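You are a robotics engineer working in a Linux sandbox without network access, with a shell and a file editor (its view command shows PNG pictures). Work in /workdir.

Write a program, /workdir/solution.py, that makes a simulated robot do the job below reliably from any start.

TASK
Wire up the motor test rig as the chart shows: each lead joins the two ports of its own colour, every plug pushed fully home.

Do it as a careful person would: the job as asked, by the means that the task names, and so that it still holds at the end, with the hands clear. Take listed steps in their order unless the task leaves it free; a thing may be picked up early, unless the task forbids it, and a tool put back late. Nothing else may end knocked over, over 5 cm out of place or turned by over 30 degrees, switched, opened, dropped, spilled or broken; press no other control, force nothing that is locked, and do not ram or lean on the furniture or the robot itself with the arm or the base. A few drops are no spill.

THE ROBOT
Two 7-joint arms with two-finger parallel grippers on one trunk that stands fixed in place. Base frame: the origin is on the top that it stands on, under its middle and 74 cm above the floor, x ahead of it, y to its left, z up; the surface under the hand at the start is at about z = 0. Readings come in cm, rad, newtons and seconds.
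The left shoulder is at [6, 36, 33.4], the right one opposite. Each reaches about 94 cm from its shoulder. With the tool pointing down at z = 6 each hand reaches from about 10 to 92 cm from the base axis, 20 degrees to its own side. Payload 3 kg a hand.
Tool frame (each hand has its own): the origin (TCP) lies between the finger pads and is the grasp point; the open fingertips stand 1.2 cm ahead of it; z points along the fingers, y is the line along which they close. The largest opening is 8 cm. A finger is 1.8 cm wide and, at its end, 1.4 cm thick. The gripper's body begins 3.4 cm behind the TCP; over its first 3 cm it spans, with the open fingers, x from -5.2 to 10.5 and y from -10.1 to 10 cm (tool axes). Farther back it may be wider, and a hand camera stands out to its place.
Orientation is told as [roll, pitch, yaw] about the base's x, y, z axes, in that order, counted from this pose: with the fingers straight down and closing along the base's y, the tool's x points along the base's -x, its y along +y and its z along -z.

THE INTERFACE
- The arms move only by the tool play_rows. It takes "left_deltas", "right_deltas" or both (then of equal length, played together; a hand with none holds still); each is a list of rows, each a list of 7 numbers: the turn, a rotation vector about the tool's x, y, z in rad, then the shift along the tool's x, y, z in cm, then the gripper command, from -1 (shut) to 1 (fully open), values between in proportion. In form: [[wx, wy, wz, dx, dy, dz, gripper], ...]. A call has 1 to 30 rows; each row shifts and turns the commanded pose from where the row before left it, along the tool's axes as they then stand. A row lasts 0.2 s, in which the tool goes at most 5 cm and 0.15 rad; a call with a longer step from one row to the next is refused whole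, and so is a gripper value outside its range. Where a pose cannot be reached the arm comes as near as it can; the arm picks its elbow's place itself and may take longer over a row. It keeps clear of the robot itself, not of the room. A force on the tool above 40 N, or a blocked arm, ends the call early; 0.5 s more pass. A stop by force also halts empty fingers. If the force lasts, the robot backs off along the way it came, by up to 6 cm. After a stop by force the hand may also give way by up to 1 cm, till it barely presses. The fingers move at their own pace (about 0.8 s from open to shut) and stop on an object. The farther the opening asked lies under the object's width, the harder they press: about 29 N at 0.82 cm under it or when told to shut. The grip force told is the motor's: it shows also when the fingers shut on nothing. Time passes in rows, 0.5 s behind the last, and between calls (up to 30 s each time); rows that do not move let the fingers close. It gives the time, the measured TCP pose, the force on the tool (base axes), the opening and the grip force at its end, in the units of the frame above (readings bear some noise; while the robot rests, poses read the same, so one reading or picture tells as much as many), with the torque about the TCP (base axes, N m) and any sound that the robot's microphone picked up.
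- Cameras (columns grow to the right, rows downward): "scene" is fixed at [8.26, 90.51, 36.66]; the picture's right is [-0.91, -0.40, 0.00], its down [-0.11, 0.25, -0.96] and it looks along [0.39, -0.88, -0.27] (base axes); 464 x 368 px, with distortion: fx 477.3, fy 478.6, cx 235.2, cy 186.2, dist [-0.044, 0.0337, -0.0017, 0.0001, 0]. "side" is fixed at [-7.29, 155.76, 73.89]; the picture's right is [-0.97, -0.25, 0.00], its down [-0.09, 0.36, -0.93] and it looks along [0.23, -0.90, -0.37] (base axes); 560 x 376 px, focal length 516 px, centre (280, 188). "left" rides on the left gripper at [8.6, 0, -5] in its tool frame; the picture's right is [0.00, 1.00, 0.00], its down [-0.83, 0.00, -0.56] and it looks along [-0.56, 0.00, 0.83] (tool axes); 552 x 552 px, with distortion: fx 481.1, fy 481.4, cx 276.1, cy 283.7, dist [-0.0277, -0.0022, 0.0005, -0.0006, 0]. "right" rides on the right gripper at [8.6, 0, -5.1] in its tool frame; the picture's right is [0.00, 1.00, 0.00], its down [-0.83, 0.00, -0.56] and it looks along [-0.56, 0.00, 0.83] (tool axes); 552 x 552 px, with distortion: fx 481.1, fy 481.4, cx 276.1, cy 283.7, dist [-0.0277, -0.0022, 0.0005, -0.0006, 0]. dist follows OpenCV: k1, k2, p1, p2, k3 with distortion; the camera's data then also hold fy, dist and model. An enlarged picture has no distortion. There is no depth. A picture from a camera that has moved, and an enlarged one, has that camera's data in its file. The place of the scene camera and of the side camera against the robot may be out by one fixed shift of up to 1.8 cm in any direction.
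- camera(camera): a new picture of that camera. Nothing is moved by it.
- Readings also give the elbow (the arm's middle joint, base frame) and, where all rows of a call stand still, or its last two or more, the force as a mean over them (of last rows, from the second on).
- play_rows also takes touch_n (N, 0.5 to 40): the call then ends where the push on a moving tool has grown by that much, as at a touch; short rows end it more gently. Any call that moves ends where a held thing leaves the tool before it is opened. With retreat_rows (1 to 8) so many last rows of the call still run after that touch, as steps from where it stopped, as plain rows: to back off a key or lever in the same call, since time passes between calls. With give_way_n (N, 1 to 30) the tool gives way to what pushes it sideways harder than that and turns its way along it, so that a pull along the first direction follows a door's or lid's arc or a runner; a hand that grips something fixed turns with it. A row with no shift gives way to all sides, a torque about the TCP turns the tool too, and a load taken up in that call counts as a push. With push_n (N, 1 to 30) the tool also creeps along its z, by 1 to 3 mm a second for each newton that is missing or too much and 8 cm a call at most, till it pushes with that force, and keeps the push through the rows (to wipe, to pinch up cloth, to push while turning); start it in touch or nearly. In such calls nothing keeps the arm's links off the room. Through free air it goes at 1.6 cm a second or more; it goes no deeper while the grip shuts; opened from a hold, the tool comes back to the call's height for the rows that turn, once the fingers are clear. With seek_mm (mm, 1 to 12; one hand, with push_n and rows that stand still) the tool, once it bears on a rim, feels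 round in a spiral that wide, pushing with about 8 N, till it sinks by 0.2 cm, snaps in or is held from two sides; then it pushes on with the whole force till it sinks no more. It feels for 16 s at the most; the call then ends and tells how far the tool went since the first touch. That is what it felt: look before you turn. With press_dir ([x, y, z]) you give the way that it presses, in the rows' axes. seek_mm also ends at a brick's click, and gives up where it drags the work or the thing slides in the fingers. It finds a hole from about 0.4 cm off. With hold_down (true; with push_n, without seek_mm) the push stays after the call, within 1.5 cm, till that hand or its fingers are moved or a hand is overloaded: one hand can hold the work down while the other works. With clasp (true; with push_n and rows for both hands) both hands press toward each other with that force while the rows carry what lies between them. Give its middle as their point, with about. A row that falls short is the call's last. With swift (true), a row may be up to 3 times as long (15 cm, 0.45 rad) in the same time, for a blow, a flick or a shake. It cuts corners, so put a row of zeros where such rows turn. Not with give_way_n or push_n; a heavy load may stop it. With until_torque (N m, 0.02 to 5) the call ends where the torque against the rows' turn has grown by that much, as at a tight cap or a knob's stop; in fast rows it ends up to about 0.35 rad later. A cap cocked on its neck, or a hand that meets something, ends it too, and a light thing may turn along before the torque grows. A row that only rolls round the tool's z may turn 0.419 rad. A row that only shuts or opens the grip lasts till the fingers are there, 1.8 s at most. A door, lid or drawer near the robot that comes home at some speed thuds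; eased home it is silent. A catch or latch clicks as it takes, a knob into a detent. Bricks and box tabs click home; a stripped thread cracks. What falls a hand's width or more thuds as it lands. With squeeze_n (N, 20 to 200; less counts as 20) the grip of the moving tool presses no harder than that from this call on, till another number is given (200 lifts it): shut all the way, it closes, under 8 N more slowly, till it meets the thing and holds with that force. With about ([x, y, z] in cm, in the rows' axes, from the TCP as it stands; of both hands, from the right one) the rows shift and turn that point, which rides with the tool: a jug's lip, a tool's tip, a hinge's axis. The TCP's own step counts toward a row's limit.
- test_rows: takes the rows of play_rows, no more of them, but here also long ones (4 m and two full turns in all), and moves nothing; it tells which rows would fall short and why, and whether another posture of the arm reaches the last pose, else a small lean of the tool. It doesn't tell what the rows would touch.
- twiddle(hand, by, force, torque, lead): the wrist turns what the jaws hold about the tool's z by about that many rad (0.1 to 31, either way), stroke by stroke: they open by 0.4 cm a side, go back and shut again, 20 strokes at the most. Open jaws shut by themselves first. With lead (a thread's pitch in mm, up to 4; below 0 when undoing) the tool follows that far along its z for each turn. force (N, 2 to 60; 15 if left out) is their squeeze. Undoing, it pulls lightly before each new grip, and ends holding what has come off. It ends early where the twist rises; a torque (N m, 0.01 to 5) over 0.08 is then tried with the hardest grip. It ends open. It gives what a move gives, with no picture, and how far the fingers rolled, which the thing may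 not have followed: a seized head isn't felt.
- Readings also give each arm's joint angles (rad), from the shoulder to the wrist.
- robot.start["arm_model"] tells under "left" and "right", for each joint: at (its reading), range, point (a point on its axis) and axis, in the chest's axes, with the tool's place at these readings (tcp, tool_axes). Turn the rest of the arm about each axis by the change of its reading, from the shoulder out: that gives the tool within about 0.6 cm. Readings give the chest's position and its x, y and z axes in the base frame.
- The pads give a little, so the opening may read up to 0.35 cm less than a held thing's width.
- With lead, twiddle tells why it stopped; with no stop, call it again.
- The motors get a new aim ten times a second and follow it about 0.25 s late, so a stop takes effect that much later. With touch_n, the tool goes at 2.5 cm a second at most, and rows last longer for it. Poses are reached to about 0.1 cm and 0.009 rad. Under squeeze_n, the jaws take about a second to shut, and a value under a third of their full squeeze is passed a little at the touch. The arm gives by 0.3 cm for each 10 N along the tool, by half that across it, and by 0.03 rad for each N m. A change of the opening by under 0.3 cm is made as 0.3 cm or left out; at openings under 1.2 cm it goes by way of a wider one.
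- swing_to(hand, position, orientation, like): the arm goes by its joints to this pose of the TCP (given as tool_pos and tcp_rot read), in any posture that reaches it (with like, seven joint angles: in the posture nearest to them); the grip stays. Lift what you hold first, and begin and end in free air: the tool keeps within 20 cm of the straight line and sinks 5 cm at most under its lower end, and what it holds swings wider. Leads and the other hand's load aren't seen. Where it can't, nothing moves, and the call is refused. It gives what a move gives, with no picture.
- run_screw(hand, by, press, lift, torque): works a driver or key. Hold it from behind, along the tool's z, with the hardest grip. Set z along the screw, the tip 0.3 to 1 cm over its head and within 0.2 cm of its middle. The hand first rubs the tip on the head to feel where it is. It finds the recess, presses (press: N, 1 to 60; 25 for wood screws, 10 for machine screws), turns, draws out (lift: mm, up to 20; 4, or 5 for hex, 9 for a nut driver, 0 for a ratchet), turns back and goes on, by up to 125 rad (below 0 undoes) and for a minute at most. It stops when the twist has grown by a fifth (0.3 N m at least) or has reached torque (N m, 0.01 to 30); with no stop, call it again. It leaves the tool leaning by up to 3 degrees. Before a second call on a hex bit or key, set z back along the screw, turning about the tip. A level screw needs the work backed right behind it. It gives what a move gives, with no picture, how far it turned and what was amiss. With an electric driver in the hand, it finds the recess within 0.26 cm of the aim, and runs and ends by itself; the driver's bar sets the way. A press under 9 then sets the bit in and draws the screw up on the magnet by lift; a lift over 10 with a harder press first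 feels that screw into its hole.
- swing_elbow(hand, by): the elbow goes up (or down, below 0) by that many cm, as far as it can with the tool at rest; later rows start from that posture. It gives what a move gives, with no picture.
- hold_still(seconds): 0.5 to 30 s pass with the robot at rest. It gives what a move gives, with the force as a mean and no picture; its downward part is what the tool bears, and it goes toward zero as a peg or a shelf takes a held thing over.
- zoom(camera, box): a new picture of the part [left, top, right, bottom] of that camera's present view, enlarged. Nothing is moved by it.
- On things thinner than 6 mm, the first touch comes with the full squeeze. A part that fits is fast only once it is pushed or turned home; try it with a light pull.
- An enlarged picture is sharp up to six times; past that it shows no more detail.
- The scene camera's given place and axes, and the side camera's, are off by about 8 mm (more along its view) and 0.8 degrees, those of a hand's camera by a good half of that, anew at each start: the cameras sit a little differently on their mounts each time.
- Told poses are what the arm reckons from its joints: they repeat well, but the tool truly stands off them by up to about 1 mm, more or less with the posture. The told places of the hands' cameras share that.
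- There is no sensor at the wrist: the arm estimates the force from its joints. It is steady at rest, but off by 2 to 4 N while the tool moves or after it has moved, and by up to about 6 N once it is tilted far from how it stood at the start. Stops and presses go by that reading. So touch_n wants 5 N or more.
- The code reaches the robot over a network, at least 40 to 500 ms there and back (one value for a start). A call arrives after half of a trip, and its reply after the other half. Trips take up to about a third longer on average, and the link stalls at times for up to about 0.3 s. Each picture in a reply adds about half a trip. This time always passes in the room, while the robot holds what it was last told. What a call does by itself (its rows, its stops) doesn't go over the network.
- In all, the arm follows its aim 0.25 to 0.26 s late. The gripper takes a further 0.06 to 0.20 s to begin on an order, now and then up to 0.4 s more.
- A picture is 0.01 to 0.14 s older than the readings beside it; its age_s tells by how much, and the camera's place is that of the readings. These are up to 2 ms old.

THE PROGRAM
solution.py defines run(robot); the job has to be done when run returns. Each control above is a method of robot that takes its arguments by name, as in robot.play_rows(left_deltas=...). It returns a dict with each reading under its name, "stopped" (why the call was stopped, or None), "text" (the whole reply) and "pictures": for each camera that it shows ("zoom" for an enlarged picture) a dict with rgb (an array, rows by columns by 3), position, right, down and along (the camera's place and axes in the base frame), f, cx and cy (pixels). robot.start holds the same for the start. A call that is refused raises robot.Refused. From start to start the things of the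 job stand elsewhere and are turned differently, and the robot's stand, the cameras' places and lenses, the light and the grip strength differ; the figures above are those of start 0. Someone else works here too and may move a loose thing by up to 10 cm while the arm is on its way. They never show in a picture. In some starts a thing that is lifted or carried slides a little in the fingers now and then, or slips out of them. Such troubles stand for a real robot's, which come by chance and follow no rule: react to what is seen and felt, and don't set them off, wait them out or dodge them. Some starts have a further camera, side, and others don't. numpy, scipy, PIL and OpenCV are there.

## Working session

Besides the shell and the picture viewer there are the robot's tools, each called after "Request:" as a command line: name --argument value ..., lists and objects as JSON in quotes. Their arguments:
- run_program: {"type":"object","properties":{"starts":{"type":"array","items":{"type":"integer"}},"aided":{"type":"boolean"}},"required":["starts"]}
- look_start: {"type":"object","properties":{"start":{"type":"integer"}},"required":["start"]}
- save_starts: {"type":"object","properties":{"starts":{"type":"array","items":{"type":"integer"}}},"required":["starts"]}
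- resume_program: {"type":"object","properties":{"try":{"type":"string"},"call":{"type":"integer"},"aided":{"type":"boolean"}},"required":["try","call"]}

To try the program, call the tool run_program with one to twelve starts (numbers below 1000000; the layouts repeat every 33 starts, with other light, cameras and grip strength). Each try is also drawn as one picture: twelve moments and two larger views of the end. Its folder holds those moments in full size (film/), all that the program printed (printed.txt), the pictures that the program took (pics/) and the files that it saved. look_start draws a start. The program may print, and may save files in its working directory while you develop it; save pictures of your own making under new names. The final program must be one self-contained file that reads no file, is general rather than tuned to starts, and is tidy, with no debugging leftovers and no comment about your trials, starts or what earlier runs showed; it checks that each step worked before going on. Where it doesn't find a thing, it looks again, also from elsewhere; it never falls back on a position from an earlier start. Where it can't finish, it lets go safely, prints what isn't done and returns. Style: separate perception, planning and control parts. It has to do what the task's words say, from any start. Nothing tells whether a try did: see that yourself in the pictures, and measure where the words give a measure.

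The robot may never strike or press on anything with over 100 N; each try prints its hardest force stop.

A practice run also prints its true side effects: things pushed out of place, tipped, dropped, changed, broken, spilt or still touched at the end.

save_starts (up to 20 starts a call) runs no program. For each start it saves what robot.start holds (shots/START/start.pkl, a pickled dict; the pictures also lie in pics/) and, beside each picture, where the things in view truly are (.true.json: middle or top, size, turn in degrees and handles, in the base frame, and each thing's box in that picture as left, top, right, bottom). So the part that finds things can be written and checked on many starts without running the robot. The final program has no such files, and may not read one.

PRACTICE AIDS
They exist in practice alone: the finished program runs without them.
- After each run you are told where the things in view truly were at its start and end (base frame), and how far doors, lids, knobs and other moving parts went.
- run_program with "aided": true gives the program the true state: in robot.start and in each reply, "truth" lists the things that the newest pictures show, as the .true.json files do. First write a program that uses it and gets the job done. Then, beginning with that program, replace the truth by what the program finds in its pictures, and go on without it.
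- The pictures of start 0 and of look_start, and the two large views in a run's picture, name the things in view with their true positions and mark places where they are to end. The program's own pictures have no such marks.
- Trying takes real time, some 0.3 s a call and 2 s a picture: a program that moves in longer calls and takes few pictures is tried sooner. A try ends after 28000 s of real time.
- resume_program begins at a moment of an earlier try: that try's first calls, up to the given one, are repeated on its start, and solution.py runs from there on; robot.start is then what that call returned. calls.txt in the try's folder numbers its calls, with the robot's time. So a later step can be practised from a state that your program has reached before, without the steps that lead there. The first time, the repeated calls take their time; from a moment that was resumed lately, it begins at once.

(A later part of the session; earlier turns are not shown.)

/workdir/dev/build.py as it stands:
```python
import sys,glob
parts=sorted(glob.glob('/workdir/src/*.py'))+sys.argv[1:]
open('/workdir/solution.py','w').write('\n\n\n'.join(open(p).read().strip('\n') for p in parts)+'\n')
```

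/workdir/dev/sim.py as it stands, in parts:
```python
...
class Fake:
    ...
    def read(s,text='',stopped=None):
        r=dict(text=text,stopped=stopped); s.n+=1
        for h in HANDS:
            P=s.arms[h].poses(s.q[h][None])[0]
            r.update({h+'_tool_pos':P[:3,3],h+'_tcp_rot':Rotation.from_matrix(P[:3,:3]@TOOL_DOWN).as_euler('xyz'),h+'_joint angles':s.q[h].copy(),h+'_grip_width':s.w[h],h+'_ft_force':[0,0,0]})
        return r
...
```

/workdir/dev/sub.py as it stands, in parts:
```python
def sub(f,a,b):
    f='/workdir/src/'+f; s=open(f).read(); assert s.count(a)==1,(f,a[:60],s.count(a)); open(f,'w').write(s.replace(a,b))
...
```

View /workdir/runs/097_start173/film.png

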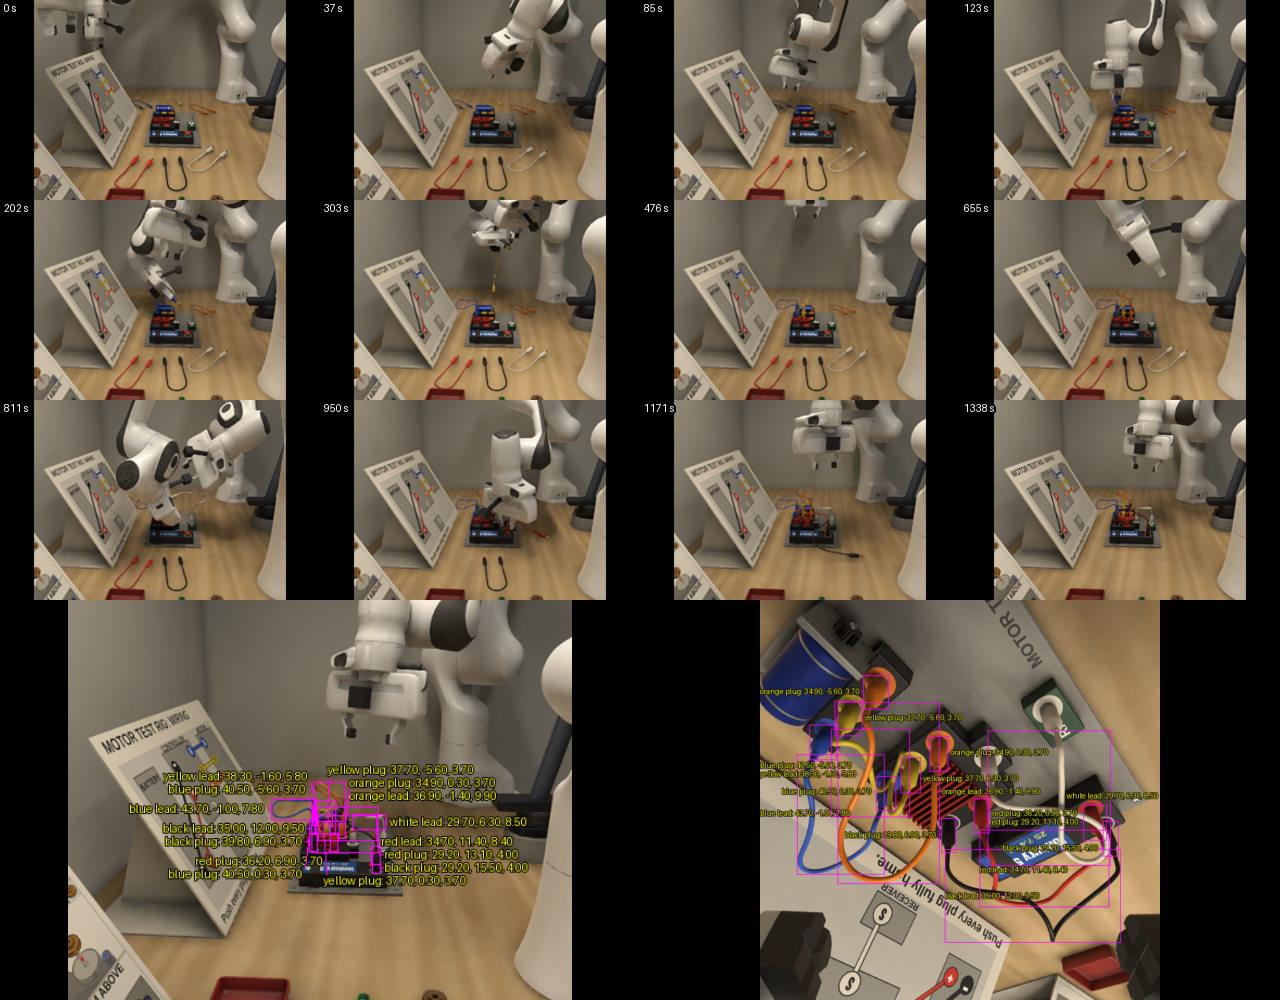

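```bash
cd /workdir; cat src/d2_colours.py | head -n 120; cat dev/env.py
```

```text
def chroma(rgb):
    """log(R/G) and log(B/G), which shade and brightness leave nearly alone."""
    logs = np.log(rgb + 8)
    return logs[..., ::2] - logs[..., 1:2]


def lightness(rgb):
    return np.log(rgb + 8).mean(-1)


def soft_step(x):
    return 0.5 + 0.5 * np.tanh(x)


def surroundings(image, span):
    """The median over some 3.5 cm around each pixel of an image that is span cm across."""
    cells = cv2.resize(np.float32(image), (max(round(span / 0.7), 5),) * 2, interpolation=cv2.INTER_AREA)
    return cv2.resize(cv2.medianBlur(cells, 5), image.shape[::-1])


class Palette:
    """How one camera shows colours, gauged on the rig's grey plate and on the table around it."""

    HUES = {"red": (0.89, -0.11), "orange": (0.53, -0.71), "yellow": (0.09, -0.94), "blue": (-0.32, 0.68)}

    def __init__(self, view, rig):
        plate = view.sample(apply(rig, grid((-10, -10), (-6, 0), 0.5, RIG_PLATE[1][2]).reshape(-1, 3)))
        around = apply(rig, grid((-24, -20), (5, 26), 0.7, 0).reshape(-1, 3))
        table = view.sample(around[view.shows(around) & (box_distance(apply(inverse(rig), around), *RIG_PLATE) > 1)])
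        self.grey = np.median(chroma(plate), 0)
        self.tints = {"grey": np.zeros(2), "table": np.median(chroma(table), 0) - self.grey, **self.HUES}
        self.level = np.median(lightness(table))

    def port_colour(self, view, place):
        face = np.median(view.sample(place + ring(0.62)), 0)
        name = min(["grey", *self.HUES], key=lambda name: length(chroma(face) - self.grey - self.tints[name]))
        if name == "grey":
            return "white" if lightness(face) > self.level else "black"
        return name

    def shares(self, image, span):
        """For each colour, how far each pixel has it (0 to 1). On a light grey, white has to be lighter still."""
        image = cv2.GaussianBlur(image, (0, 0), 0.7)
        tint = chroma(image) - self.grey.astype(np.float32)
        clipped = soft_step((image - 245) / 5)
        fits = {}
        for name, centre in self.tints.items():
            strength = np.clip(tint @ unit(centre) / length(centre), 0.7, 1.5) if name in self.HUES else np.float32(1)
            misses = tint - strength[..., None] * np.float32(centre)
            misses[..., 0] += clipped[..., 0] * np.clip(-misses[..., 0], 0, 0.25)
            misses[..., 1] *= 1 - 0.4 * clipped[..., 1] * (misses[..., 1] > 0)
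            fits[name] = 1 / (0.006 + (misses ** 2).sum(-1, dtype=np.float32)) ** 2
        total = sum(fits.values())
        shares = {name: fit / total for name, fit in fits.items()}
        light = lightness(image) - self.level
        nearby = [cv2.GaussianBlur(cv2.resize(a, (24, 24), interpolation=cv2.INTER_AREA), (0, 0), 1.5)
                  for a in (light * shares["table"], shares["table"] + 0.03)]
        light -= cv2.resize(nearby[0] / nearby[1], light.shape[::-1])
        white = shares["grey"] * soft_step((light + 0.05) / 0.25)
        outshone = soft_step((surroundings(light, span) + 0.13 - light) / 0.07)
        shares["white"] = white * (1 - outshone * np.minimum(2 * surroundings(white, span), 1))
        dark = shares["table"] * soft_step((-0.55 - light) / 0.15)
        shares["black"] = shares["grey"] * soft_step((-0.3 - light) / 0.25) + dark
        shares["table"] -= dark
        shares["brass"] = shares["yellow"] + shares["orange"]
        return {name: np.float32(share) for name, share in shares.items()}


def pair_ports(views, palette, rig):
    """For each colour its two ports, the outer one first; empty unless a view shows two of each."""
    outward = np.argsort(-length(PORT_PLACES - (0, 3, 0)))
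    for view in views:
        names = [palette.port_colour(view, place) for place in apply(rig, PORT_PLACES)]
        if all(names.count(colour) == 2 for colour in COLOURS):
            return {colour: [port for port in outward if names[port] == colour] for colour in COLOURS}
    return {}


class Floor:
    """A map of the colours on the table, as they were last seen."""

    STEP = 0.2

    def __init__(self):
        self.points = grid((-6, -54), (70, 50), self.STEP, 0.2)
        self.seen = np.zeros(self.points.shape[:2], np.float32)
        self.shares = {name: 0 * self.seen for name in ("table", *COLOURS)}

    def take_in(self, view, room):
        shown = view.shows(self.points)
        points = self.points[shown]
        self.seen[shown] = 1
        beyond_rig = room.rig_distance(points) > 0.6
        for name, share in self.shares.items():
            share[shown] = view.sample(points, view.shares[name]) * (beyond_rig | (name not in ("black", "white")))

    def forget(self, colour):
        self.shares[colour][:] = 0

    def cover(self):
        """Maps of what the leads cover, and of what their plugs do."""
        leads = sum(self.shares[colour] for colour in COLOURS)
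        return leads, cv2.morphologyEx(leads, cv2.MORPH_OPEN, np.ones((3, 3)))

    def crowding(self, colour):
        """A map of how near the other leads lie (0 to 1); what was never seen counts half."""
        leads = np.float32(sum(self.shares[name] for name in COLOURS if name != colour) > 0.55)
        leads = cv2.morphologyEx(leads, cv2.MORPH_OPEN, np.ones((2, 1))) + cv2.morphologyEx(
            leads, cv2.MORPH_OPEN, np.ones((1, 2)))
        gaps = self.STEP * cv2.distanceTransform(np.uint8(leads == 0), cv2.DIST_L2, 3)
        return np.maximum(np.clip((3.5 - gaps) / 2, 0, 1), 0.5 - 0.5 * self.seen)

    def strands(self, colour):
        """Places where a lead runs straight for a while, and the angle at which it runs."""
        share, yaws = self.shares[colour], np.arange(0, 180, 10) * DEG
        places = self.points[(share > 0.6) & (cv2.blur(share, (2, 2)) > 0.5)]
        strip = grid((-1.2, -0.9), (1.21, 0.91), 0.3, 0)
        profiles = np.array([self.sample(places[:, None, None] + apply(turn("z", yaw), strip), share).mean(1)
                             for yaw in yaws]).reshape(len(yaws), len(places), strip.shape[1])
        scores = profiles @ np.array([-1, -0.2, 0.1, 1, 0.1, -0.2, -1])
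import sys,glob,pickle,json,time
for _p in sorted(glob.glob('/workdir/src/*.py')): exec(compile(open(_p).read(),_p,'exec'))
PORTS=list(zip('blue yellow orange blue yellow orange black red white white red black'.split(),PORT_PLACES))
np.set_printoptions(precision=2,suppress=True,linewidth=170)
def start(k): return pickle.load(open(f'/workdir/shots/{k}/start.pkl','rb'))
def loadpic(path):
    c=json.load(open(path[:-4]+'.json')); c['rgb']=cv2.imread(path)[:,:,::-1].copy(); return c
def survey(k):
    return pickle.load(open(sorted(glob.glob(f'/workdir/runs/*_start{k}/survey.pkl'))[-1],'rb'))
def save(ims,cols,path='/workdir/dev/a.png',scale=1):
    h=max(i.shape[0] for i in ims); w=max(i.shape[1] for i in ims); out=[]
    for i in ims:
        if i.ndim==2: i=np.dstack([i]*3)
        o=np.zeros((h+2,w+2,3),np.uint8); o[:i.shape[0],:i.shape[1]]=np.clip(i,0,255); out.append(o)
    while len(out)%cols: out.append(out[0]*0)
    a=np.vstack([np.hstack(out[i:i+cols]) for i in range(0,len(out),cols)])
    cv2.imwrite(path,cv2.resize(a,None,fx=scale,fy=scale,interpolation=cv2.INTER_AREA)[:,:,::-1])
def own_balls(tool,opening):
    b=finger_balls(opening); return apply(tool,b[:,:3]),b[:,3]+0.15
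CAL=pickle.load(open('/workdir/dev/cal.pkl','rb'))
def views_of(k,tags=('over',)):
    L=survey(k); P={h:Palette(View(p,CAL[k][h][0],own_balls(T,8)),CAL[k][h][1]) for t,h,p,_,T in L if t=='mid'}
    return [View(p,CAL[k][h][0],own_balls(T,8),P[h]) for t,h,p,_,T in L if t in tags]
def true_plugs(k):
    T={}
    for l in survey(k):
        for t in l[3]:
            if t['name'].endswith('plug'): T[(t['name'],tuple(t['centre']))]=t
    return list(T.values())

def room_of(k,V=None):
    room=Room(); room.rig=CAL[k]['left'][1]; F=Floor()
    for v in (V or views_of(k))[::-1]: F.take_in(v,room)
    room.chart=find_chart(F); return room,F
def draw_plug(im,v,sh,pose,S=1,col=(255,0,255)):
    for rings in ([(sh.pin,sh.radius),(sh.shoulder,sh.radius),(sh.neck,.25)],[(0.05,.13),(.2,.2),(sh.pin,.2)]):
        p,_=outline(v,pose,np.concatenate([ring(r,32)-b*UP for b,r in rings])); u=(v.project(apply(pose,p))+.5)*S-.5
        for x in u: cv2.circle(im,np.round(x).astype(int).tolist(),1,col,-1)
def unpack(d):
    P=None
    if d['palette']: P=Palette.__new__(Palette); P.__dict__.update(d['palette'])
    R=d['pose']; pic=dict(rgb=cv2.imdecode(d['jpg'],1)[:,:,::-1],position=R[:3,3],right=R[:3,0],down=R[:3,1],along=R[:3,2],f=d['focal'][0],fy=d['focal'][1],cx=d['centre'][0],cy=d['centre'][1],dist=d['dist'])
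    return View(pic,np.eye(4),d['balls'],P,d.get('span',42))
def rundir(x=None):
    import os
    L=sorted(glob.glob(f'/workdir/runs/*_start{x}' if x is not None and '_' not in str(x) else f'/workdir/runs/{x or "*"}'),key=os.path.getmtime); return L[-1]
def fits_of(x=None): return pickle.load(open(rundir(x)+'/fits.pkl','rb'))
def picmap(d):
    import os,re
    P=sorted((p for p in glob.glob(d+'/pics/*.png') if not os.path.basename(p).startswith('000_')),key=lambda p:int(os.path.basename(p).split('_')[0]))
    N=[int(m[1]) for l in open(d+'/log.txt') if (m:=re.match(r'\s+#(\d+) (camera|zoom)',l)) and 'REFUSED' not in l]
    return dict(zip(N,P[len(P)-len(N):]))
```

```bash
cd /workdir; grep -n "shares" src/*.py | grep -v "^src/d2" | cut -c1-170; head -n 30 src/a_geometry.py; cat runs/097_start175/printed.txt | cut -c1-400
```

```text
src/c_vision.py:19:        self.shares = palette.shares(self.image, span) if palette else {}
src/d1_rig.py:20:    bare = cv2.blur((2 * floor.shares["table"] - 1) * floor.seen, (2, 2))[::2, ::2]
src/d3_plugs.py:19:        values = view.sample(points, view.shares[colour]) * seen
src/d3_plugs.py:50:    share = view.sample(points, view.shares[shape.colour]) * view.shows(points)
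"""Wires up the motor test rig: each lead joins the two ports of its own colour.

For each plug in turn, one hand picks it up by its front end and passes it to the other, which takes it
from behind and pushes it into its port till it snaps in. A lead's first plug goes to the outer port while
its other end is laid beside the rig. In the end each port is looked at from close by.
"""

import contextlib
import itertools
from collections import namedtuple

import cv2
import numpy as np
from scipy.optimize import least_squares
from scipy.spatial.transform import Rotation

# =============================================================================
# Geometry (cm, rad; a pose is a 4 x 4 matrix, and most helpers take stacks)
# =============================================================================

DEG = np.pi / 180
UP = np.array([0.0, 0.0, 1.0])
TOOL_DOWN = np.diag([-1.0, 1.0, -1.0])
HANDS = ("left", "right")


class Trouble(Exception):
    """A step did not work out; the job decides how to go on."""


orange lead: the right arm found no way back
the right hand did not get there (stopped in row 2 (right hand): the arm was blocked (forearm on something outside); the commanded pose is now the measured one)
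the right arm was stopped (stopped (right hand): the arm was blocked; the commanded pose is now the measured one)
the right arm was stopped (stopped (right hand): the arm was blocked (forearm on something outside); the commanded pose is now the measured one)
the left arm was stopped (stopped in row 13 (right hand): the arm was blocked (hand on the other arm); the commanded pose is now the measured one)
orange lead: no plug can be taken where it lies
All leads are wired.
```

```bash
cd /workdir; cat src/f_room.py
```

```text
class Room:
    """What stands around the hands. Distances have each thing's safety margin taken off."""

    def __init__(self):
        self.rig = None
        self.chart = None
        self.seated = {}        # the ports that hold a plug: the direction in which its cable leaves
        self.pairs = []         # the pairs of ports that a lead is to join

    def chart_distance(self, points):
        """Till the chart is found, the whole far side of the bench counts as taken."""
        if self.chart is None:
            x, side, z = points[..., 0] - 45, -np.inf, points[..., 2]
        else:
            x, y, z = np.moveaxis(apply(inverse(self.chart), points), -1, 0)
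            side = np.abs(y) - CHART_WIDTH / 2
        face = z * np.sin(CHART_LEAN) - x * np.cos(CHART_LEAN)
        outside = np.stack(np.broadcast_arrays(face, side, z - CHART_HEIGHT), -1)
        return length(np.maximum(outside, 0)) + np.minimum(outside.max(-1), 0) - 1.0

    def rig_distance(self, points):
        if self.rig is None:
            return points[..., 2] - 6
        local = apply(inverse(self.rig), points)
        distances = [box_distance(local, *box) for box in [RIG_PLATE] + RIG_PARTS]
        distances += [box_distance(local, port, port + 3.0 * UP) - 0.6 for port in PORT_PLACES[list(self.seated)]]
        return np.min(distances, 0)

    def port(self, index):
        return apply(self.rig, PORT_PLACES[index])

    def loop_distance(self, points):
        """The distance from where the plugged leads may stand; they yield, but are best kept away from."""
        distances = [np.full(points.shape[:-1], 99.0)]
        for ports in (ports for ports in self.pairs if set(ports) <= set(self.seated)):
            corners = np.array([self.port(port) + far * self.seated[port] for port in ports for far in (0, 6)])
            distances.append(box_distance(points, corners.min(0), corners.max(0) + 5 * UP) - 2)
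        return np.min(distances, 0)

    @staticmethod
    def fixed_distance(points):
        """The table, the robot's stand and the bounds of the work space."""
        x, y, z = np.moveaxis(points, -1, 0)
        mirrored = np.stack([x, np.abs(y), z], -1)
        return np.min([z, y + 53, 74 - x,
                       box_distance(points, (-20, -2, 0), (2, 2, 12)) - 3.8,
                       box_distance(points, (-30, 0, 0), (-3, 0, 100)) - 5.5,
                       box_distance(mirrored, (-5, 36, 0), (6, 36, 8)) - 10.5,
                       box_distance(mirrored, (6, 36, 0), (6, 36, 30)) - 10.1,
                       length(mirrored - (6, 36, 33)) - 14.0,
                       box_distance(points, (14, 41, 0), (80, 80, 3.5)),
                       box_distance(points, (14, 52, 0), (80, 80, 14)),
                       box_distance(points, (47, 41, 0), (80, 80, 27))], 0)

    def distance(self, points):
        return np.min([self.fixed_distance(points), self.chart_distance(points), self.rig_distance(points)], 0)

    def floor_height(self, points):
        """The height of the table or of the rig's plate under the points."""
        return RIG_PLATE[1][2] * (box_distance(apply(inverse(self.rig), points) * (1, 1, 0), *RIG_PLATE) < 0.02)

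    def in_sight(self, points, eye):
        """Whether nothing stands on the points or between them and the eye."""
        rays = unit(eye - points)
        return np.min([self.distance(points + d * rays) for d in np.arange(0, 5, 0.7)], 0) > -0.1


class Load:
    """A plug in a hand. Its lead either hangs free or ends in a port, the anchor."""

    HANG = 25.0
    TETHER = CABLE_LENGTH - 4.5

    def __init__(self, shape, hold, anchor=None, curl=np.zeros(3), outlet=0):
        self.shape, self.hold, self.anchor = shape, hold, anchor
        self.curl = curl        # the side to which the cable tends, in the tool's axes
        self.outlet = outlet    # the sign of the tool's x where the cable comes out from between the fingers

    def leeway(self, room, poses):
        """How far the hand may still go before the plug strikes, the cable pulls, or its free end catches."""
        tip, end = np.moveaxis(self.shape.points(poses @ self.hold, 0, self.shape.end), 1, 0)
        rows = [room.distance(tip) - 2, room.loop_distance(tip)]
        if self.anchor is not None:
            return rows + [self.TETHER - length(end - self.anchor - 3.3 * UP)]
        foot = end - 21 * UP
        return rows + [end[:, 2] - self.HANG,
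                       np.min([room.rig_distance(foot), room.loop_distance(foot), room.chart_distance(foot)], 0) - 3]


class Router:
    """Checks postures against the room and the other arm, and finds ways between them."""

    ROOMY = 1.5

    def __init__(self, start, room):
        self.arms = {hand: Arm(start, hand) for hand in HANDS}
        self.room = room
        self.random = np.random.default_rng(0)

    def room_clearance(self, hand, joints, opening, fingers=True):
        centres, radii = self.arms[hand].balls(joints, opening)
        return (self.room.distance(centres) - radii)[:, 0 if fingers else FINGER_BALLS:-1].min(1)

    @staticmethod
    def hand_clearance(distance, poses, opening):
        balls = hand_balls(opening)
        return (distance(apply(poses, balls[:, :3])) - balls[:, 3]).min(-1)

    def arm_clearance(self, hand, joints, opening, partner_joints, partner_opening, fingers=True):
        return ball_gap(*self.arms[hand].balls(joints, opening),
                        *self.arms[other(hand)].balls(partner_joints, partner_opening), fingers)

    def route(self, hand, state, goal, load=None):
        """Postures on a free way from the arm's state to the goal posture, or None.

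        state gives each hand's (joints, opening)."""
        arm = self.arms[hand]
        (start, opening), (partner, partner_opening) = state[hand], state[other(hand)]

        def measures(joints):
            poses, points, _ = arm.frames(joints)
            return np.array([self.room_clearance(hand, joints, opening) - self.ROOMY,
                             self.arm_clearance(hand, joints, opening, partner[None], partner_opening) - 2.5,
                             10 * (arm.margins(joints).min(1) - 0.12),
                             points[:, 3, 1] * arm.side - 12,       # the elbow keeps off the trunk,
                             points[:, 2, 1] + 47.5,                # and the upper arm off the wall
                             self.hand_clearance(self.room.loop_distance, poses, opening),
                             *(load.leeway(self.room, poses) if load else ())])

        floor = np.minimum(measures(np.array([start, goal])).min(1) - 0.15, 0)

        def faults(joints, spare=0.0):
            return length(np.maximum(floor[:, None] + spare - measures(joints), 0).T)

        ways = [joint_line(start, goal)]
        while faults(ways[-1][::4]).any() or faults(ways[-1]).any():
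            if len(ways) == 40:
                ways.sort(key=lambda way: faults(way[::3]).sum())
                eased = (way for trial in ways[:4] if (way := self.eased(trial, faults)) is not None)
                return next((self.corners(arm, way, faults) for way in eased), None)
            ways.append(self.trial_way(arm, start, goal, min(len(ways) / 20, 1.0)))
        return self.corners(arm, ways[-1], faults)

    @staticmethod
    def eased(way, faults):
        """The way bent, step by step, till it has no faults; or None."""
        share = np.linspace(0, 1, len(way))
        spare = np.tile(1.2 * np.sqrt(share * (1 - share)), 8)
        for round_ in range(30):
            probes = way + 0.01 * np.eye(8, 7, -1)[:, None]
            levels = faults(probes.reshape(-1, 7), spare).reshape(8, -1)
            slopes = (levels[1:] - levels[0]).T / 0.01
            moves = -slopes * (levels[0] / ((slopes ** 2).sum(1) + 9))[:, None]
            blend = np.exp(-((share[:, None] - share) / (0.1 + 0.1 * (round_ % 2))) ** 2) * (levels[0] + 0.01)
            moves = blend @ moves / blend.sum(1, keepdims=True) * np.minimum(8 * share * (1 - share), 1)[:, None]
            way = way + moves / max(1, np.abs(moves).max() / 0.15)
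            way[1:-1] = (way[:-2] + 6 * way[1:-1] + way[2:]) / 8
            run = np.r_[0, np.cumsum(length(np.diff(way, axis=0)))]
            way = np.column_stack([np.interp(share * run[-1], run, joint) for joint in way.T])
            if not faults(way).any():
                return way
        return None

    def trial_way(self, arm, start, goal, spread):
        """A way on which the tool keeps to a straight line but for a random bulge."""
        joints = joint_line(start, goal)
        share = np.linspace(0, 1, len(joints))[:, None]
        bulge = np.sin(np.pi * share) ** self.random.uniform(0.6, 1)
        ends = arm.poses(np.array([start, goal]))[:, :3, 3]
        detour = self.random.normal((-3, 3 * arm.side, 5), 7) * spread * self.random.uniform()
        places = ends[0] + share * (ends[1] - ends[0]) + bulge * detour
        inner = (joints + bulge * self.random.normal(0, 0.5 * spread, 7))[1:-1]
        for _ in range(4):
            goals = arm.poses(inner)
            goals[:, :3, 3] = places[1:-1]
            inner = arm.step(inner, goals, turning=0.15)[0]
        return np.vstack([start, inner, goal])

    @staticmethod
    def corners(arm, way, faults):
        """As few postures of the way as keep each swing between them short and free."""
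        corners, at = [], 0
        while at < len(way) - 1:
            to = len(way) - 1
            while to > at + 1:
                if np.abs(way[to] - way[at]).max() < 1.3:
                    line = joint_line(way[at], way[to])
                    heights = arm.poses(line)[:, 2, 3]
                    if heights.min() > min(heights[0], heights[-1]) - 3 and not faults(line).any():
                        break
                to = at + max(1, (to - at) * 4 // 5)
            corners.append(way[to])
            at = to
        return corners


def joint_line(start, goal):
    return np.linspace(start, goal, int(np.clip(np.abs(goal - start).max() / 0.04, 12, 70)))
```

```bash
cd /workdir; cat src/h1_hands.py; sed -n 284,408p src/i_job.py
```

```text
# =============================================================================
# Control: the hands and their cameras
# =============================================================================

class Hands:
    """The robot's calls, with its latest readings and the hands' commanded openings."""

    def __init__(self, robot):
        self.robot = robot
        self.reading = robot.start
        self.opening = {hand: 8.0 for hand in HANDS}
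        self.pops = 0           # how often a plug was heard to come out

    def ask(self, tool, **arguments):
        try:
            return getattr(self.robot, tool)(**arguments)
        except self.robot.Refused as refusal:
            raise Refusal(f"{tool} was refused ({refusal})") from refusal

    def call(self, tool, **arguments):
        self.reading = self.ask(tool, **arguments)
        self.pops += self.heard("pop")

    def pose(self, hand):
        roll, pitch, yaw = self.reading[hand + "_tcp_rot"]
        return tool_pose(self.reading[hand + "_tool_pos"], yaw, pitch, roll)

    def joints(self, hand):
        return np.array(self.reading[hand + "_joint angles"])

    def width(self, hand):
        return self.reading[hand + "_grip_width"]

    def force(self, hand):
        return np.array(self.reading[hand + "_ft_force"])

    def state(self):
        return {hand: (self.joints(hand), self.width(hand)) for hand in HANDS}

    def heard(self, sound):
        return any(line.startswith("heard") and sound in line for line in self.reading["text"].splitlines())

    def play(self, hand, poses, **options):
        """Lead the tool through the poses; tells why it was stopped, if it was."""
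        steps = inverse(np.concatenate([self.pose(hand)[None], poses[:-1]])) @ poses
        rows = np.column_stack([Rotation.from_matrix(steps[:, :3, :3]).as_rotvec(), steps[:, :3, 3],
                                np.full(len(steps), self.opening[hand] / 4 - 1)])
        rows[:, :6] = rows[:, :6].round(6)
        for first in range(0, len(rows), 30):
            self.call("play_rows", **{hand + "_deltas": rows[first:first + 30].tolist()}, **options)
            if self.reading["stopped"]:
                break
        return self.reading["stopped"]

    def slide(self, hand, goal, step=2.5):
        self.trace(hand, [goal], step)

    def trace(self, hand, corners, step, exact=True):
        """Go straight from corner to corner; if exact, the last has to be reached."""
        stopped = self.play(hand, chained([self.pose(hand), *corners], step))
        if exact and not stopped and not self.is_at(hand, corners[-1]):     # an arm that began bent ends beside it
            stopped = self.play(hand, straight(self.pose(hand), corners[-1], step))
        if stopped or exact and not self.is_at(hand, corners[-1]):
            raise Trouble(f"the {hand} hand did not get there ({stopped or 'out of reach'})")

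    def is_at(self, hand, pose):
        return length((self.pose(hand) - pose)[:3, 3]) < 0.6 and angle_between(self.pose(hand), pose) < 0.06

    def shift(self, hand, by, step=1.0):
        """Move the tool by so much, as far as it goes."""
        self.play(hand, straight(self.pose(hand), shifted(self.pose(hand), by), step))

    def back(self, hand, distance):
        self.shift(hand, -distance * self.pose(hand)[:3, 2])

    def stand(self, hand, rows=1, **options):
        return self.play(hand, np.array([self.pose(hand)] * rows), **options)

    def fingers(self, hand, opening):
        if opening != self.opening[hand] or abs(opening - self.width(hand)) > 0.3:
            self.opening[hand] = opening
            self.stand(hand)

    def press(self, hand, force, rows=2, **options):
        """Push straight down till the force is reached; tells whether a plug snapped in."""
        self.stand(hand, rows, push_n=force, press_dir=(-self.pose(hand)[2, :3]).tolist(), **options)
        return self.heard("snap")

    def ease_in(self, hand, force):
        """Press, and give way sideways so that the plug does not bind."""
        return self.press(hand, force, 8, give_way_n=2)

    def relax(self, hand):
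        """Take most of a push off, so that the bent arm does not spring forward when the fingers open."""
        self.ease_in(hand, 5)

    def is_caught(self, hand):
        """Whether what the hand holds resists small moves to both sides."""
        across, forces = self.pose(hand)[:3, 1], []
        for by in (0.3, -0.6, 0.3):
            self.shift(hand, by * across, 0.15)
            forces.append(self.force(hand) @ across)
        return forces[1] - forces[0] > 9

    def touch(self, hand, goal, force, step):
        """Go slowly toward the goal till the hand meets something; tells whether it did."""
        return self.play(hand, straight(self.pose(hand), goal, step), touch_n=force)

    def rock(self, hand, force, spins, pivot):
        """Keep pushing while the tool makes small turns about a point in its frame; tells whether a plug snapped in."""
        rows = [[*spin, 0, 0, 0, self.opening[hand] / 4 - 1] for spin in np.vstack([spins, np.zeros((3, 3))]).tolist()]
        self.call("play_rows", **{hand + "_deltas": rows}, push_n=force, about=pivot.tolist())
        return self.heard("snap")

    def swing(self, hand, arm, joints):
        """Go to the posture by the joints; where the robot declines that, lead the tool along the same way.
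        Tells whether the arm came to about that posture."""
        poses = arm.poses(joint_line(self.joints(hand), joints))
        try:
            self.call("swing_to", hand=hand, position=poses[-1, :3, 3].tolist(), like=joints.tolist(),
                      orientation=Rotation.from_matrix(poses[-1, :3, :3] @ TOOL_DOWN).as_euler("xyz").tolist())
        except Refusal:
            self.play(hand, chained([self.pose(hand), *poses[1:]], 3))
        if self.reading["stopped"]:
            raise Trouble(f"the {hand} arm was stopped ({self.reading['stopped']})")
        return self.is_at(hand, poses[-1]) and np.abs(self.joints(hand) - joints).max() < 0.3

    def picture(self, hand):
        return self.ask("camera", camera=hand)["pictures"][hand]

    def enlarged(self, hand, box):
        return self.ask("zoom", camera=hand, box=[int(round(v)) for v in box])["pictures"]["zoom"]
            for pick in self.planner.useful_picks(errand, plug @ roll, curl):
                return pick, plug, roll, curl
        raise NoGrasp("no loose plug was found" if stuck is None else "no plug can be taken where it lies", stuck)

    def pick_up(self, errand):
        """Take a plug by its front end, across the fingers; tells with which hand."""
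        shape = errand.shape
        pick, plug, roll, curl = self.choose_pick(errand)
        with self.planner.venture(pick.pose[:3, 3]):
            self.hover(pick)
            near = self.eyes.close_view(pick.hand, shape.points(plug, 2.0)[0], 7)
            plug, (fit,) = fit_plug([near], [1e-3], shape, plug, (0.03, 0.3, 0.2, 0.1, 0.02))
            if fit < 0.4:
                raise Trouble("the plug is not where it was seen")
            for play in (0.06, -0.1):
                pose = self.planner.front_grasp(shape, plug, *pick.way, play)
                if pose is not None:
                    break
            else:
                raise Trouble("there is no room for the fingers")
            self.grasp(pick.hand, pose, PICK_OPENING, (0.8, 1.35))
        hold = centred(inverse(self.hands.pose(pick.hand)) @ plug @ roll)
        self.take_up(pick.hand, Load(shape, hold, errand.anchor, curl @ pose[:3, :3]))
        return pick.hand

    def pinch_up(self, errand, pick, plug):
        """Take a lead by any part of it, or close to the plug if that is given."""
        with self.planner.venture(pick.pose[:3, 3]):
            self.hover(pick)
            self.grasp(pick.hand, pick.pose, PINCH_OPENING, (0.15, 1.6))
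        hold = make_pose((0, 0, 0.9)) @ turn("y", 90 * DEG) if plug is None else centred(inverse(pick.pose) @ plug)
        self.take_up(pick.hand, Load(errand.shape, hold, errand.anchor))

    def unplug(self, errand):
        """Draw a plug out of the errand's port; tells with which hand."""
        hand = self.grasp_standing(errand)
        self.draw_out(hand, errand.port)
        toward = 0.8 * (self.spots[errand.shape.colour] - self.room.port(errand.port)) * (1, 1, 0)
        self.take_up(hand, self.loads[hand], toward)
        return hand

    def grasp_standing(self, errand, rise=0.0):
        """Take hold of the plug in the errand's port, so that its cable runs out between the fingers;
        tells with which hand."""
        for _, hand, grip, way in self.planner.standing_grasps(errand.shape, errand.port)[:4]:
            self.rest(other(hand))
            self.hands.fingers(hand, RELEASE_OPENING + 1)
            if self.go(hand, way.hover):
                break
        else:
            raise Trouble("there is no way to the plug in its port")
        self.room.rig = self.rigs[hand]
        plug = shifted(seated_pose(self.room.rig, errand.port, errand.shape), rise * UP)
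        pose = plug @ turn("z", way.roll) @ inverse(grip)
        self.planner.note_grip(errand.port, pose[:3, 1])
        self.grasp(hand, pose, RELEASE_OPENING, (0.8, 1.35), 2.3)
        curl = self.room.seated[errand.port] @ pose[:3, :3]
        hold = inverse(pose) @ plug if errand.shape.keyed else grip
        self.loads[hand] = Load(errand.shape, hold, errand.anchor, curl, np.sign(curl[0]))
        return hand

    def draw_out(self, hand, port):
        del self.room.seated[port]
        self.hands.shift(hand, 2.5 * UP, 0.25)
        self.hands.pops = 0

    def hover(self, pick):
        self.rest(other(pick.hand))
        self.hands.fingers(pick.hand, PICK_OPENING + 1.5)
        if not self.go(pick.hand, pick.hover):
            raise Trouble("there is no way to the lead")

    def grasp(self, hand, pose, opening, widths, slow=1.4):
        """Come in along the fingers and shut them; what they hold has to be as wide as expected."""
        self.hands.opening[hand] = opening
        self.hands.slide(hand, backed(pose, slow), 1.2)
        self.hands.touch(hand, pose, 12, 0.25)
        if length((self.hands.pose(hand) - pose)[:3, 3]) > 0.4:
            raise Trouble("something is in the fingers' way")
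        self.hands.fingers(hand, 0)
        if self.hands.reading["stopped"]:
            self.hands.back(hand, 0.08)
            self.hands.fingers(hand, 0)
        if not widths[0] < self.hands.width(hand) < widths[1]:
            raise Trouble("the grasp missed")

    def take_up(self, hand, load, toward=np.zeros(3)):
        self.loads[hand] = load
        self.floor.forget(load.shape.colour)
        pose = self.hands.pose(hand)
        _, top, _ = self.planner.lift(hand, self.hands.joints(hand), pose, load, toward)
        rise = min(top[2, 3] - pose[2, 3], 3)
        self.hands.trace(hand, [shifted(pose, rise * UP), top], 1.5, exact=False)

    # --- passing a plug on -------------------------------------------------------------------------

    def meet(self, giver, errand, grip, insertions):
        """Bring the hands together; gives the meeting."""
        taker, load = other(giver), self.loads[giver]
        self.rest(taker)
        for meeting in self.planner.meetings(giver, self.hands.joints(giver), load, errand, grip, insertions)[:6]:
            if self.planner.can_leave(giver, meeting) and self.go(giver, meeting.giving, load):
                self.hands.fingers(taker, TAKE_OPENING)
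                if self.go(taker, meeting.hover):
                    return meeting
        raise Trouble("the hands cannot meet")

    def hand_over(self, giver, errand):
        """Pass the plug to the other hand, which takes it from behind, pointing along the fingers."""
        shape, taker, load = errand.shape, other(giver), self.loads[giver]
        grip, insertions = self.planner.takers_grip(taker, errand)
        for _ in range(2):
            meeting = self.meet(giver, errand, grip, insertions)
            view = self.eyes.grip_view(taker, giver, shape.centre(load.hold), 7)
            seen, fit = track_plug(view, 0.1, shape, load.hold, (0.2, 0.02, 0.15, 0.02, 0.15))
            seen, giving = seen if fit > 0.5 else load.hold, self.hands.pose(giver)
            pose = giving @ seen @ turn("z", meeting.roll) @ inverse(grip)
            if seen[:3, 2] @ load.hold[:3, 2] > np.cos(10 * DEG) or self.planner.can_take(giving, pose):
                break
            load.hold = centred(seen)
        else:
            raise Trouble("the plug swivels in the fingers")
        self.grasp(taker, pose, TAKE_OPENING, (0.8, 1.35))
        hold = grip @ turn("z", -meeting.roll if shape.keyed else 0)
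        self.loads = {taker: Load(shape, hold, load.anchor, meeting.curl, meeting.outlet)}
```

View /workdir/runs/097_start175/film.png

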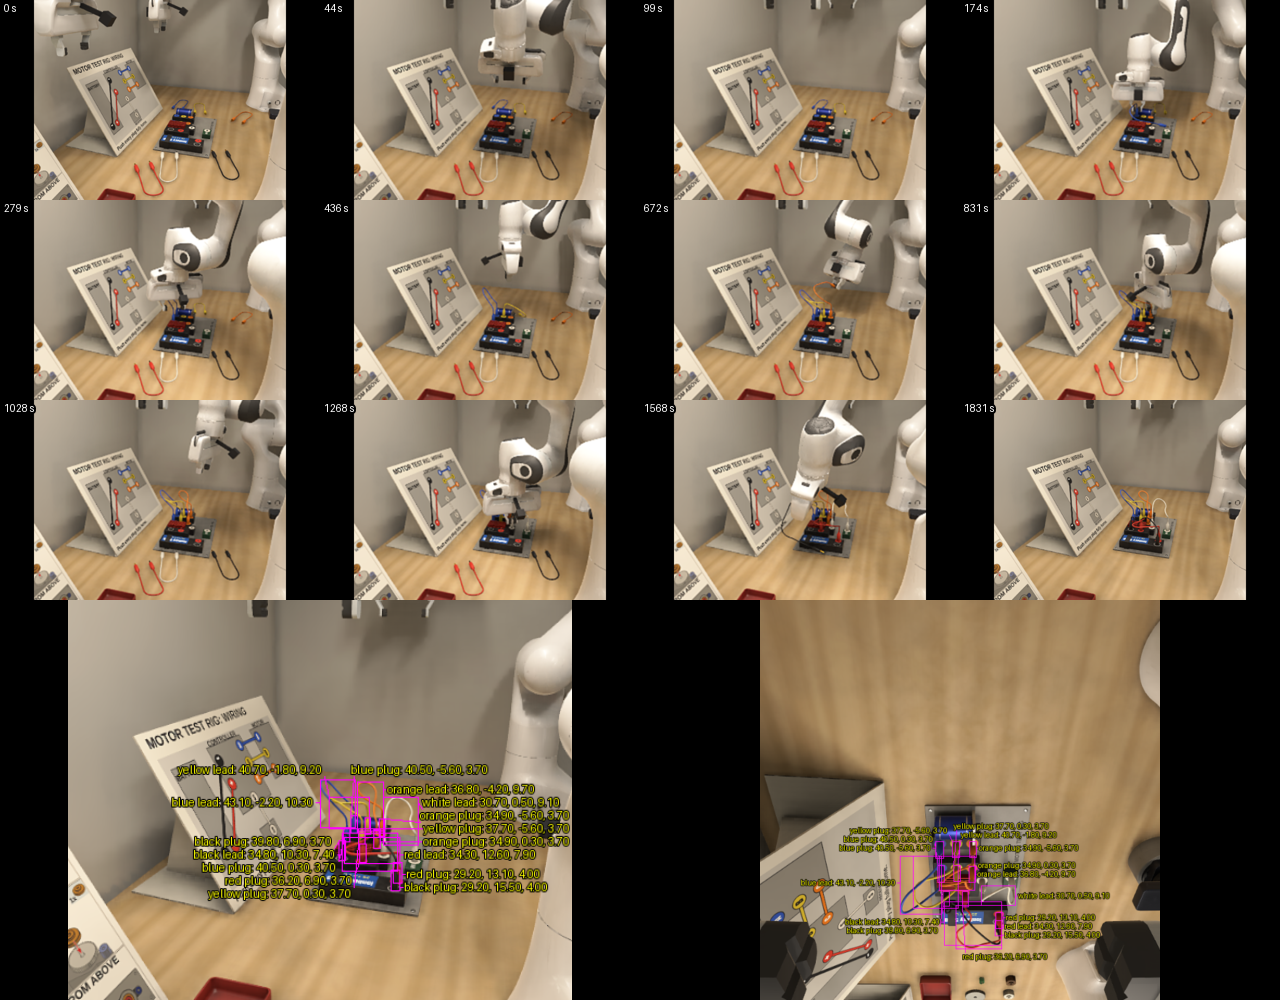

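```bash
cd /workdir; cp -r src dev/bak/src_097; python3 - <<'E'
exec(open('dev/sub.py').read())
sub('a_geometry','import contextlib\nimport itertools\n','import contextlib\nimport functools\nimport itertools\n') if False else None
E
cat dev/sub.py; cat dev/b.sh; cat dev/x_t1.py; ls dev | tr '\n' ' '
```

```text
def sub(f,a,b):
    f='/workdir/src/'+f; s=open(f).read(); assert s.count(a)==1,(f,a[:60],s.count(a)); open(f,'w').write(s.replace(a,b))
def between(f,a,z,b):
    f='/workdir/src/'+f; s=open(f).read(); assert s.count(a)==1,(f,a,s.count(a)); i=s.index(a); j=s.index(z,i+len(a)); open(f,'w').write(s[:i]+b+s[j:])
#!/bin/bash
cd /workdir; python3 dev/build.py dev/x_dev.py dev/x_res.py dev/${1:-x_t1}.py; python3 dev/smoke.py 2>&1 | tail -8; python3 -m pyflakes solution.py 2>/dev/null | grep undefined
def run(robot):
    def body(job):
        job.ROUNDS=4; job.ATTEMPTS=5; job.wire_up()
    dev_run(robot,body)
    _print(len(Dev.job.room.seated),Dev.job.undone(),' / '.join(Dev.msgs)[:600])
a.png aft.py b.png b.sh ba0.pkl ba0.py bak base.py bias.py bl.py build.py c0.txt c1.txt ca.py cache cache.py cal.pkl calres.pkl cam.py col.pkl cv.py e10v.py env.py f.py fin.py fs.py g.py hi.py hk.py hs.py hs2.py ins.py kin.py kin0.py l.sh last.sh lay.py lays.py lib1.py lib2.py lint.py lv.py m.py m0.png m1.png m2.png maps.py mont.py n.py ng.py oo.py ov.py p.py pops.py pp.py pr.py probe.py pv.py pv2.py pv3.py pv4.py pz.py q.py rigv.py rigv2.py routes0.pkl routes1.pkl rr.py sg.py sim.py sims.sh sims.txt smoke.py st.py st2.py sub.py t.py t1.py t10.py t11.py t12.py t13.py t14.py t15.py t16.py t17.py t18.py t19.py t2.py t20.py t21.py t22.py t23.py t24.py t25.py t26.py t27.py t28.py t29.py t3.py t30.py t31.py t32.py t33.py t34.py t35.py t36.py t37.py t4.py t40.py t41.py t42.py t43.pkl t43.py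 t44.py t45.py t46.pkl t46.py t47.py t48.py t49.py t5.py t50.py t51.py t52.py t53.py t54.py t55.py t56.py t57.py t58.py t59.py t6.py t60.py t7.py t8.py t9.py t_bp.py t_bp2.py t_lv.py t_m.py t_up.py t_w.py taps.py truths.py tw.py w.py why.py x_dev.py x_e1.py x_e10.py x_e11.py x_e12.py x_e13.py x_e14.py x_e15.py x_e16.py x_e2.py x_e3.py x_e4.py x_e5.py x_e6.py x_e7.py x_e8.py x_e9.py x_film.py x_pop.py x_res.py x_survey.py x_t1.py x_t2.py x_t3.py zg.py zj.py zk.py zl.py zm.py zo.py zq.py zq2.py zr.py zs.py zs2.py zu.py zv.pkl zv.py zz.py 
```

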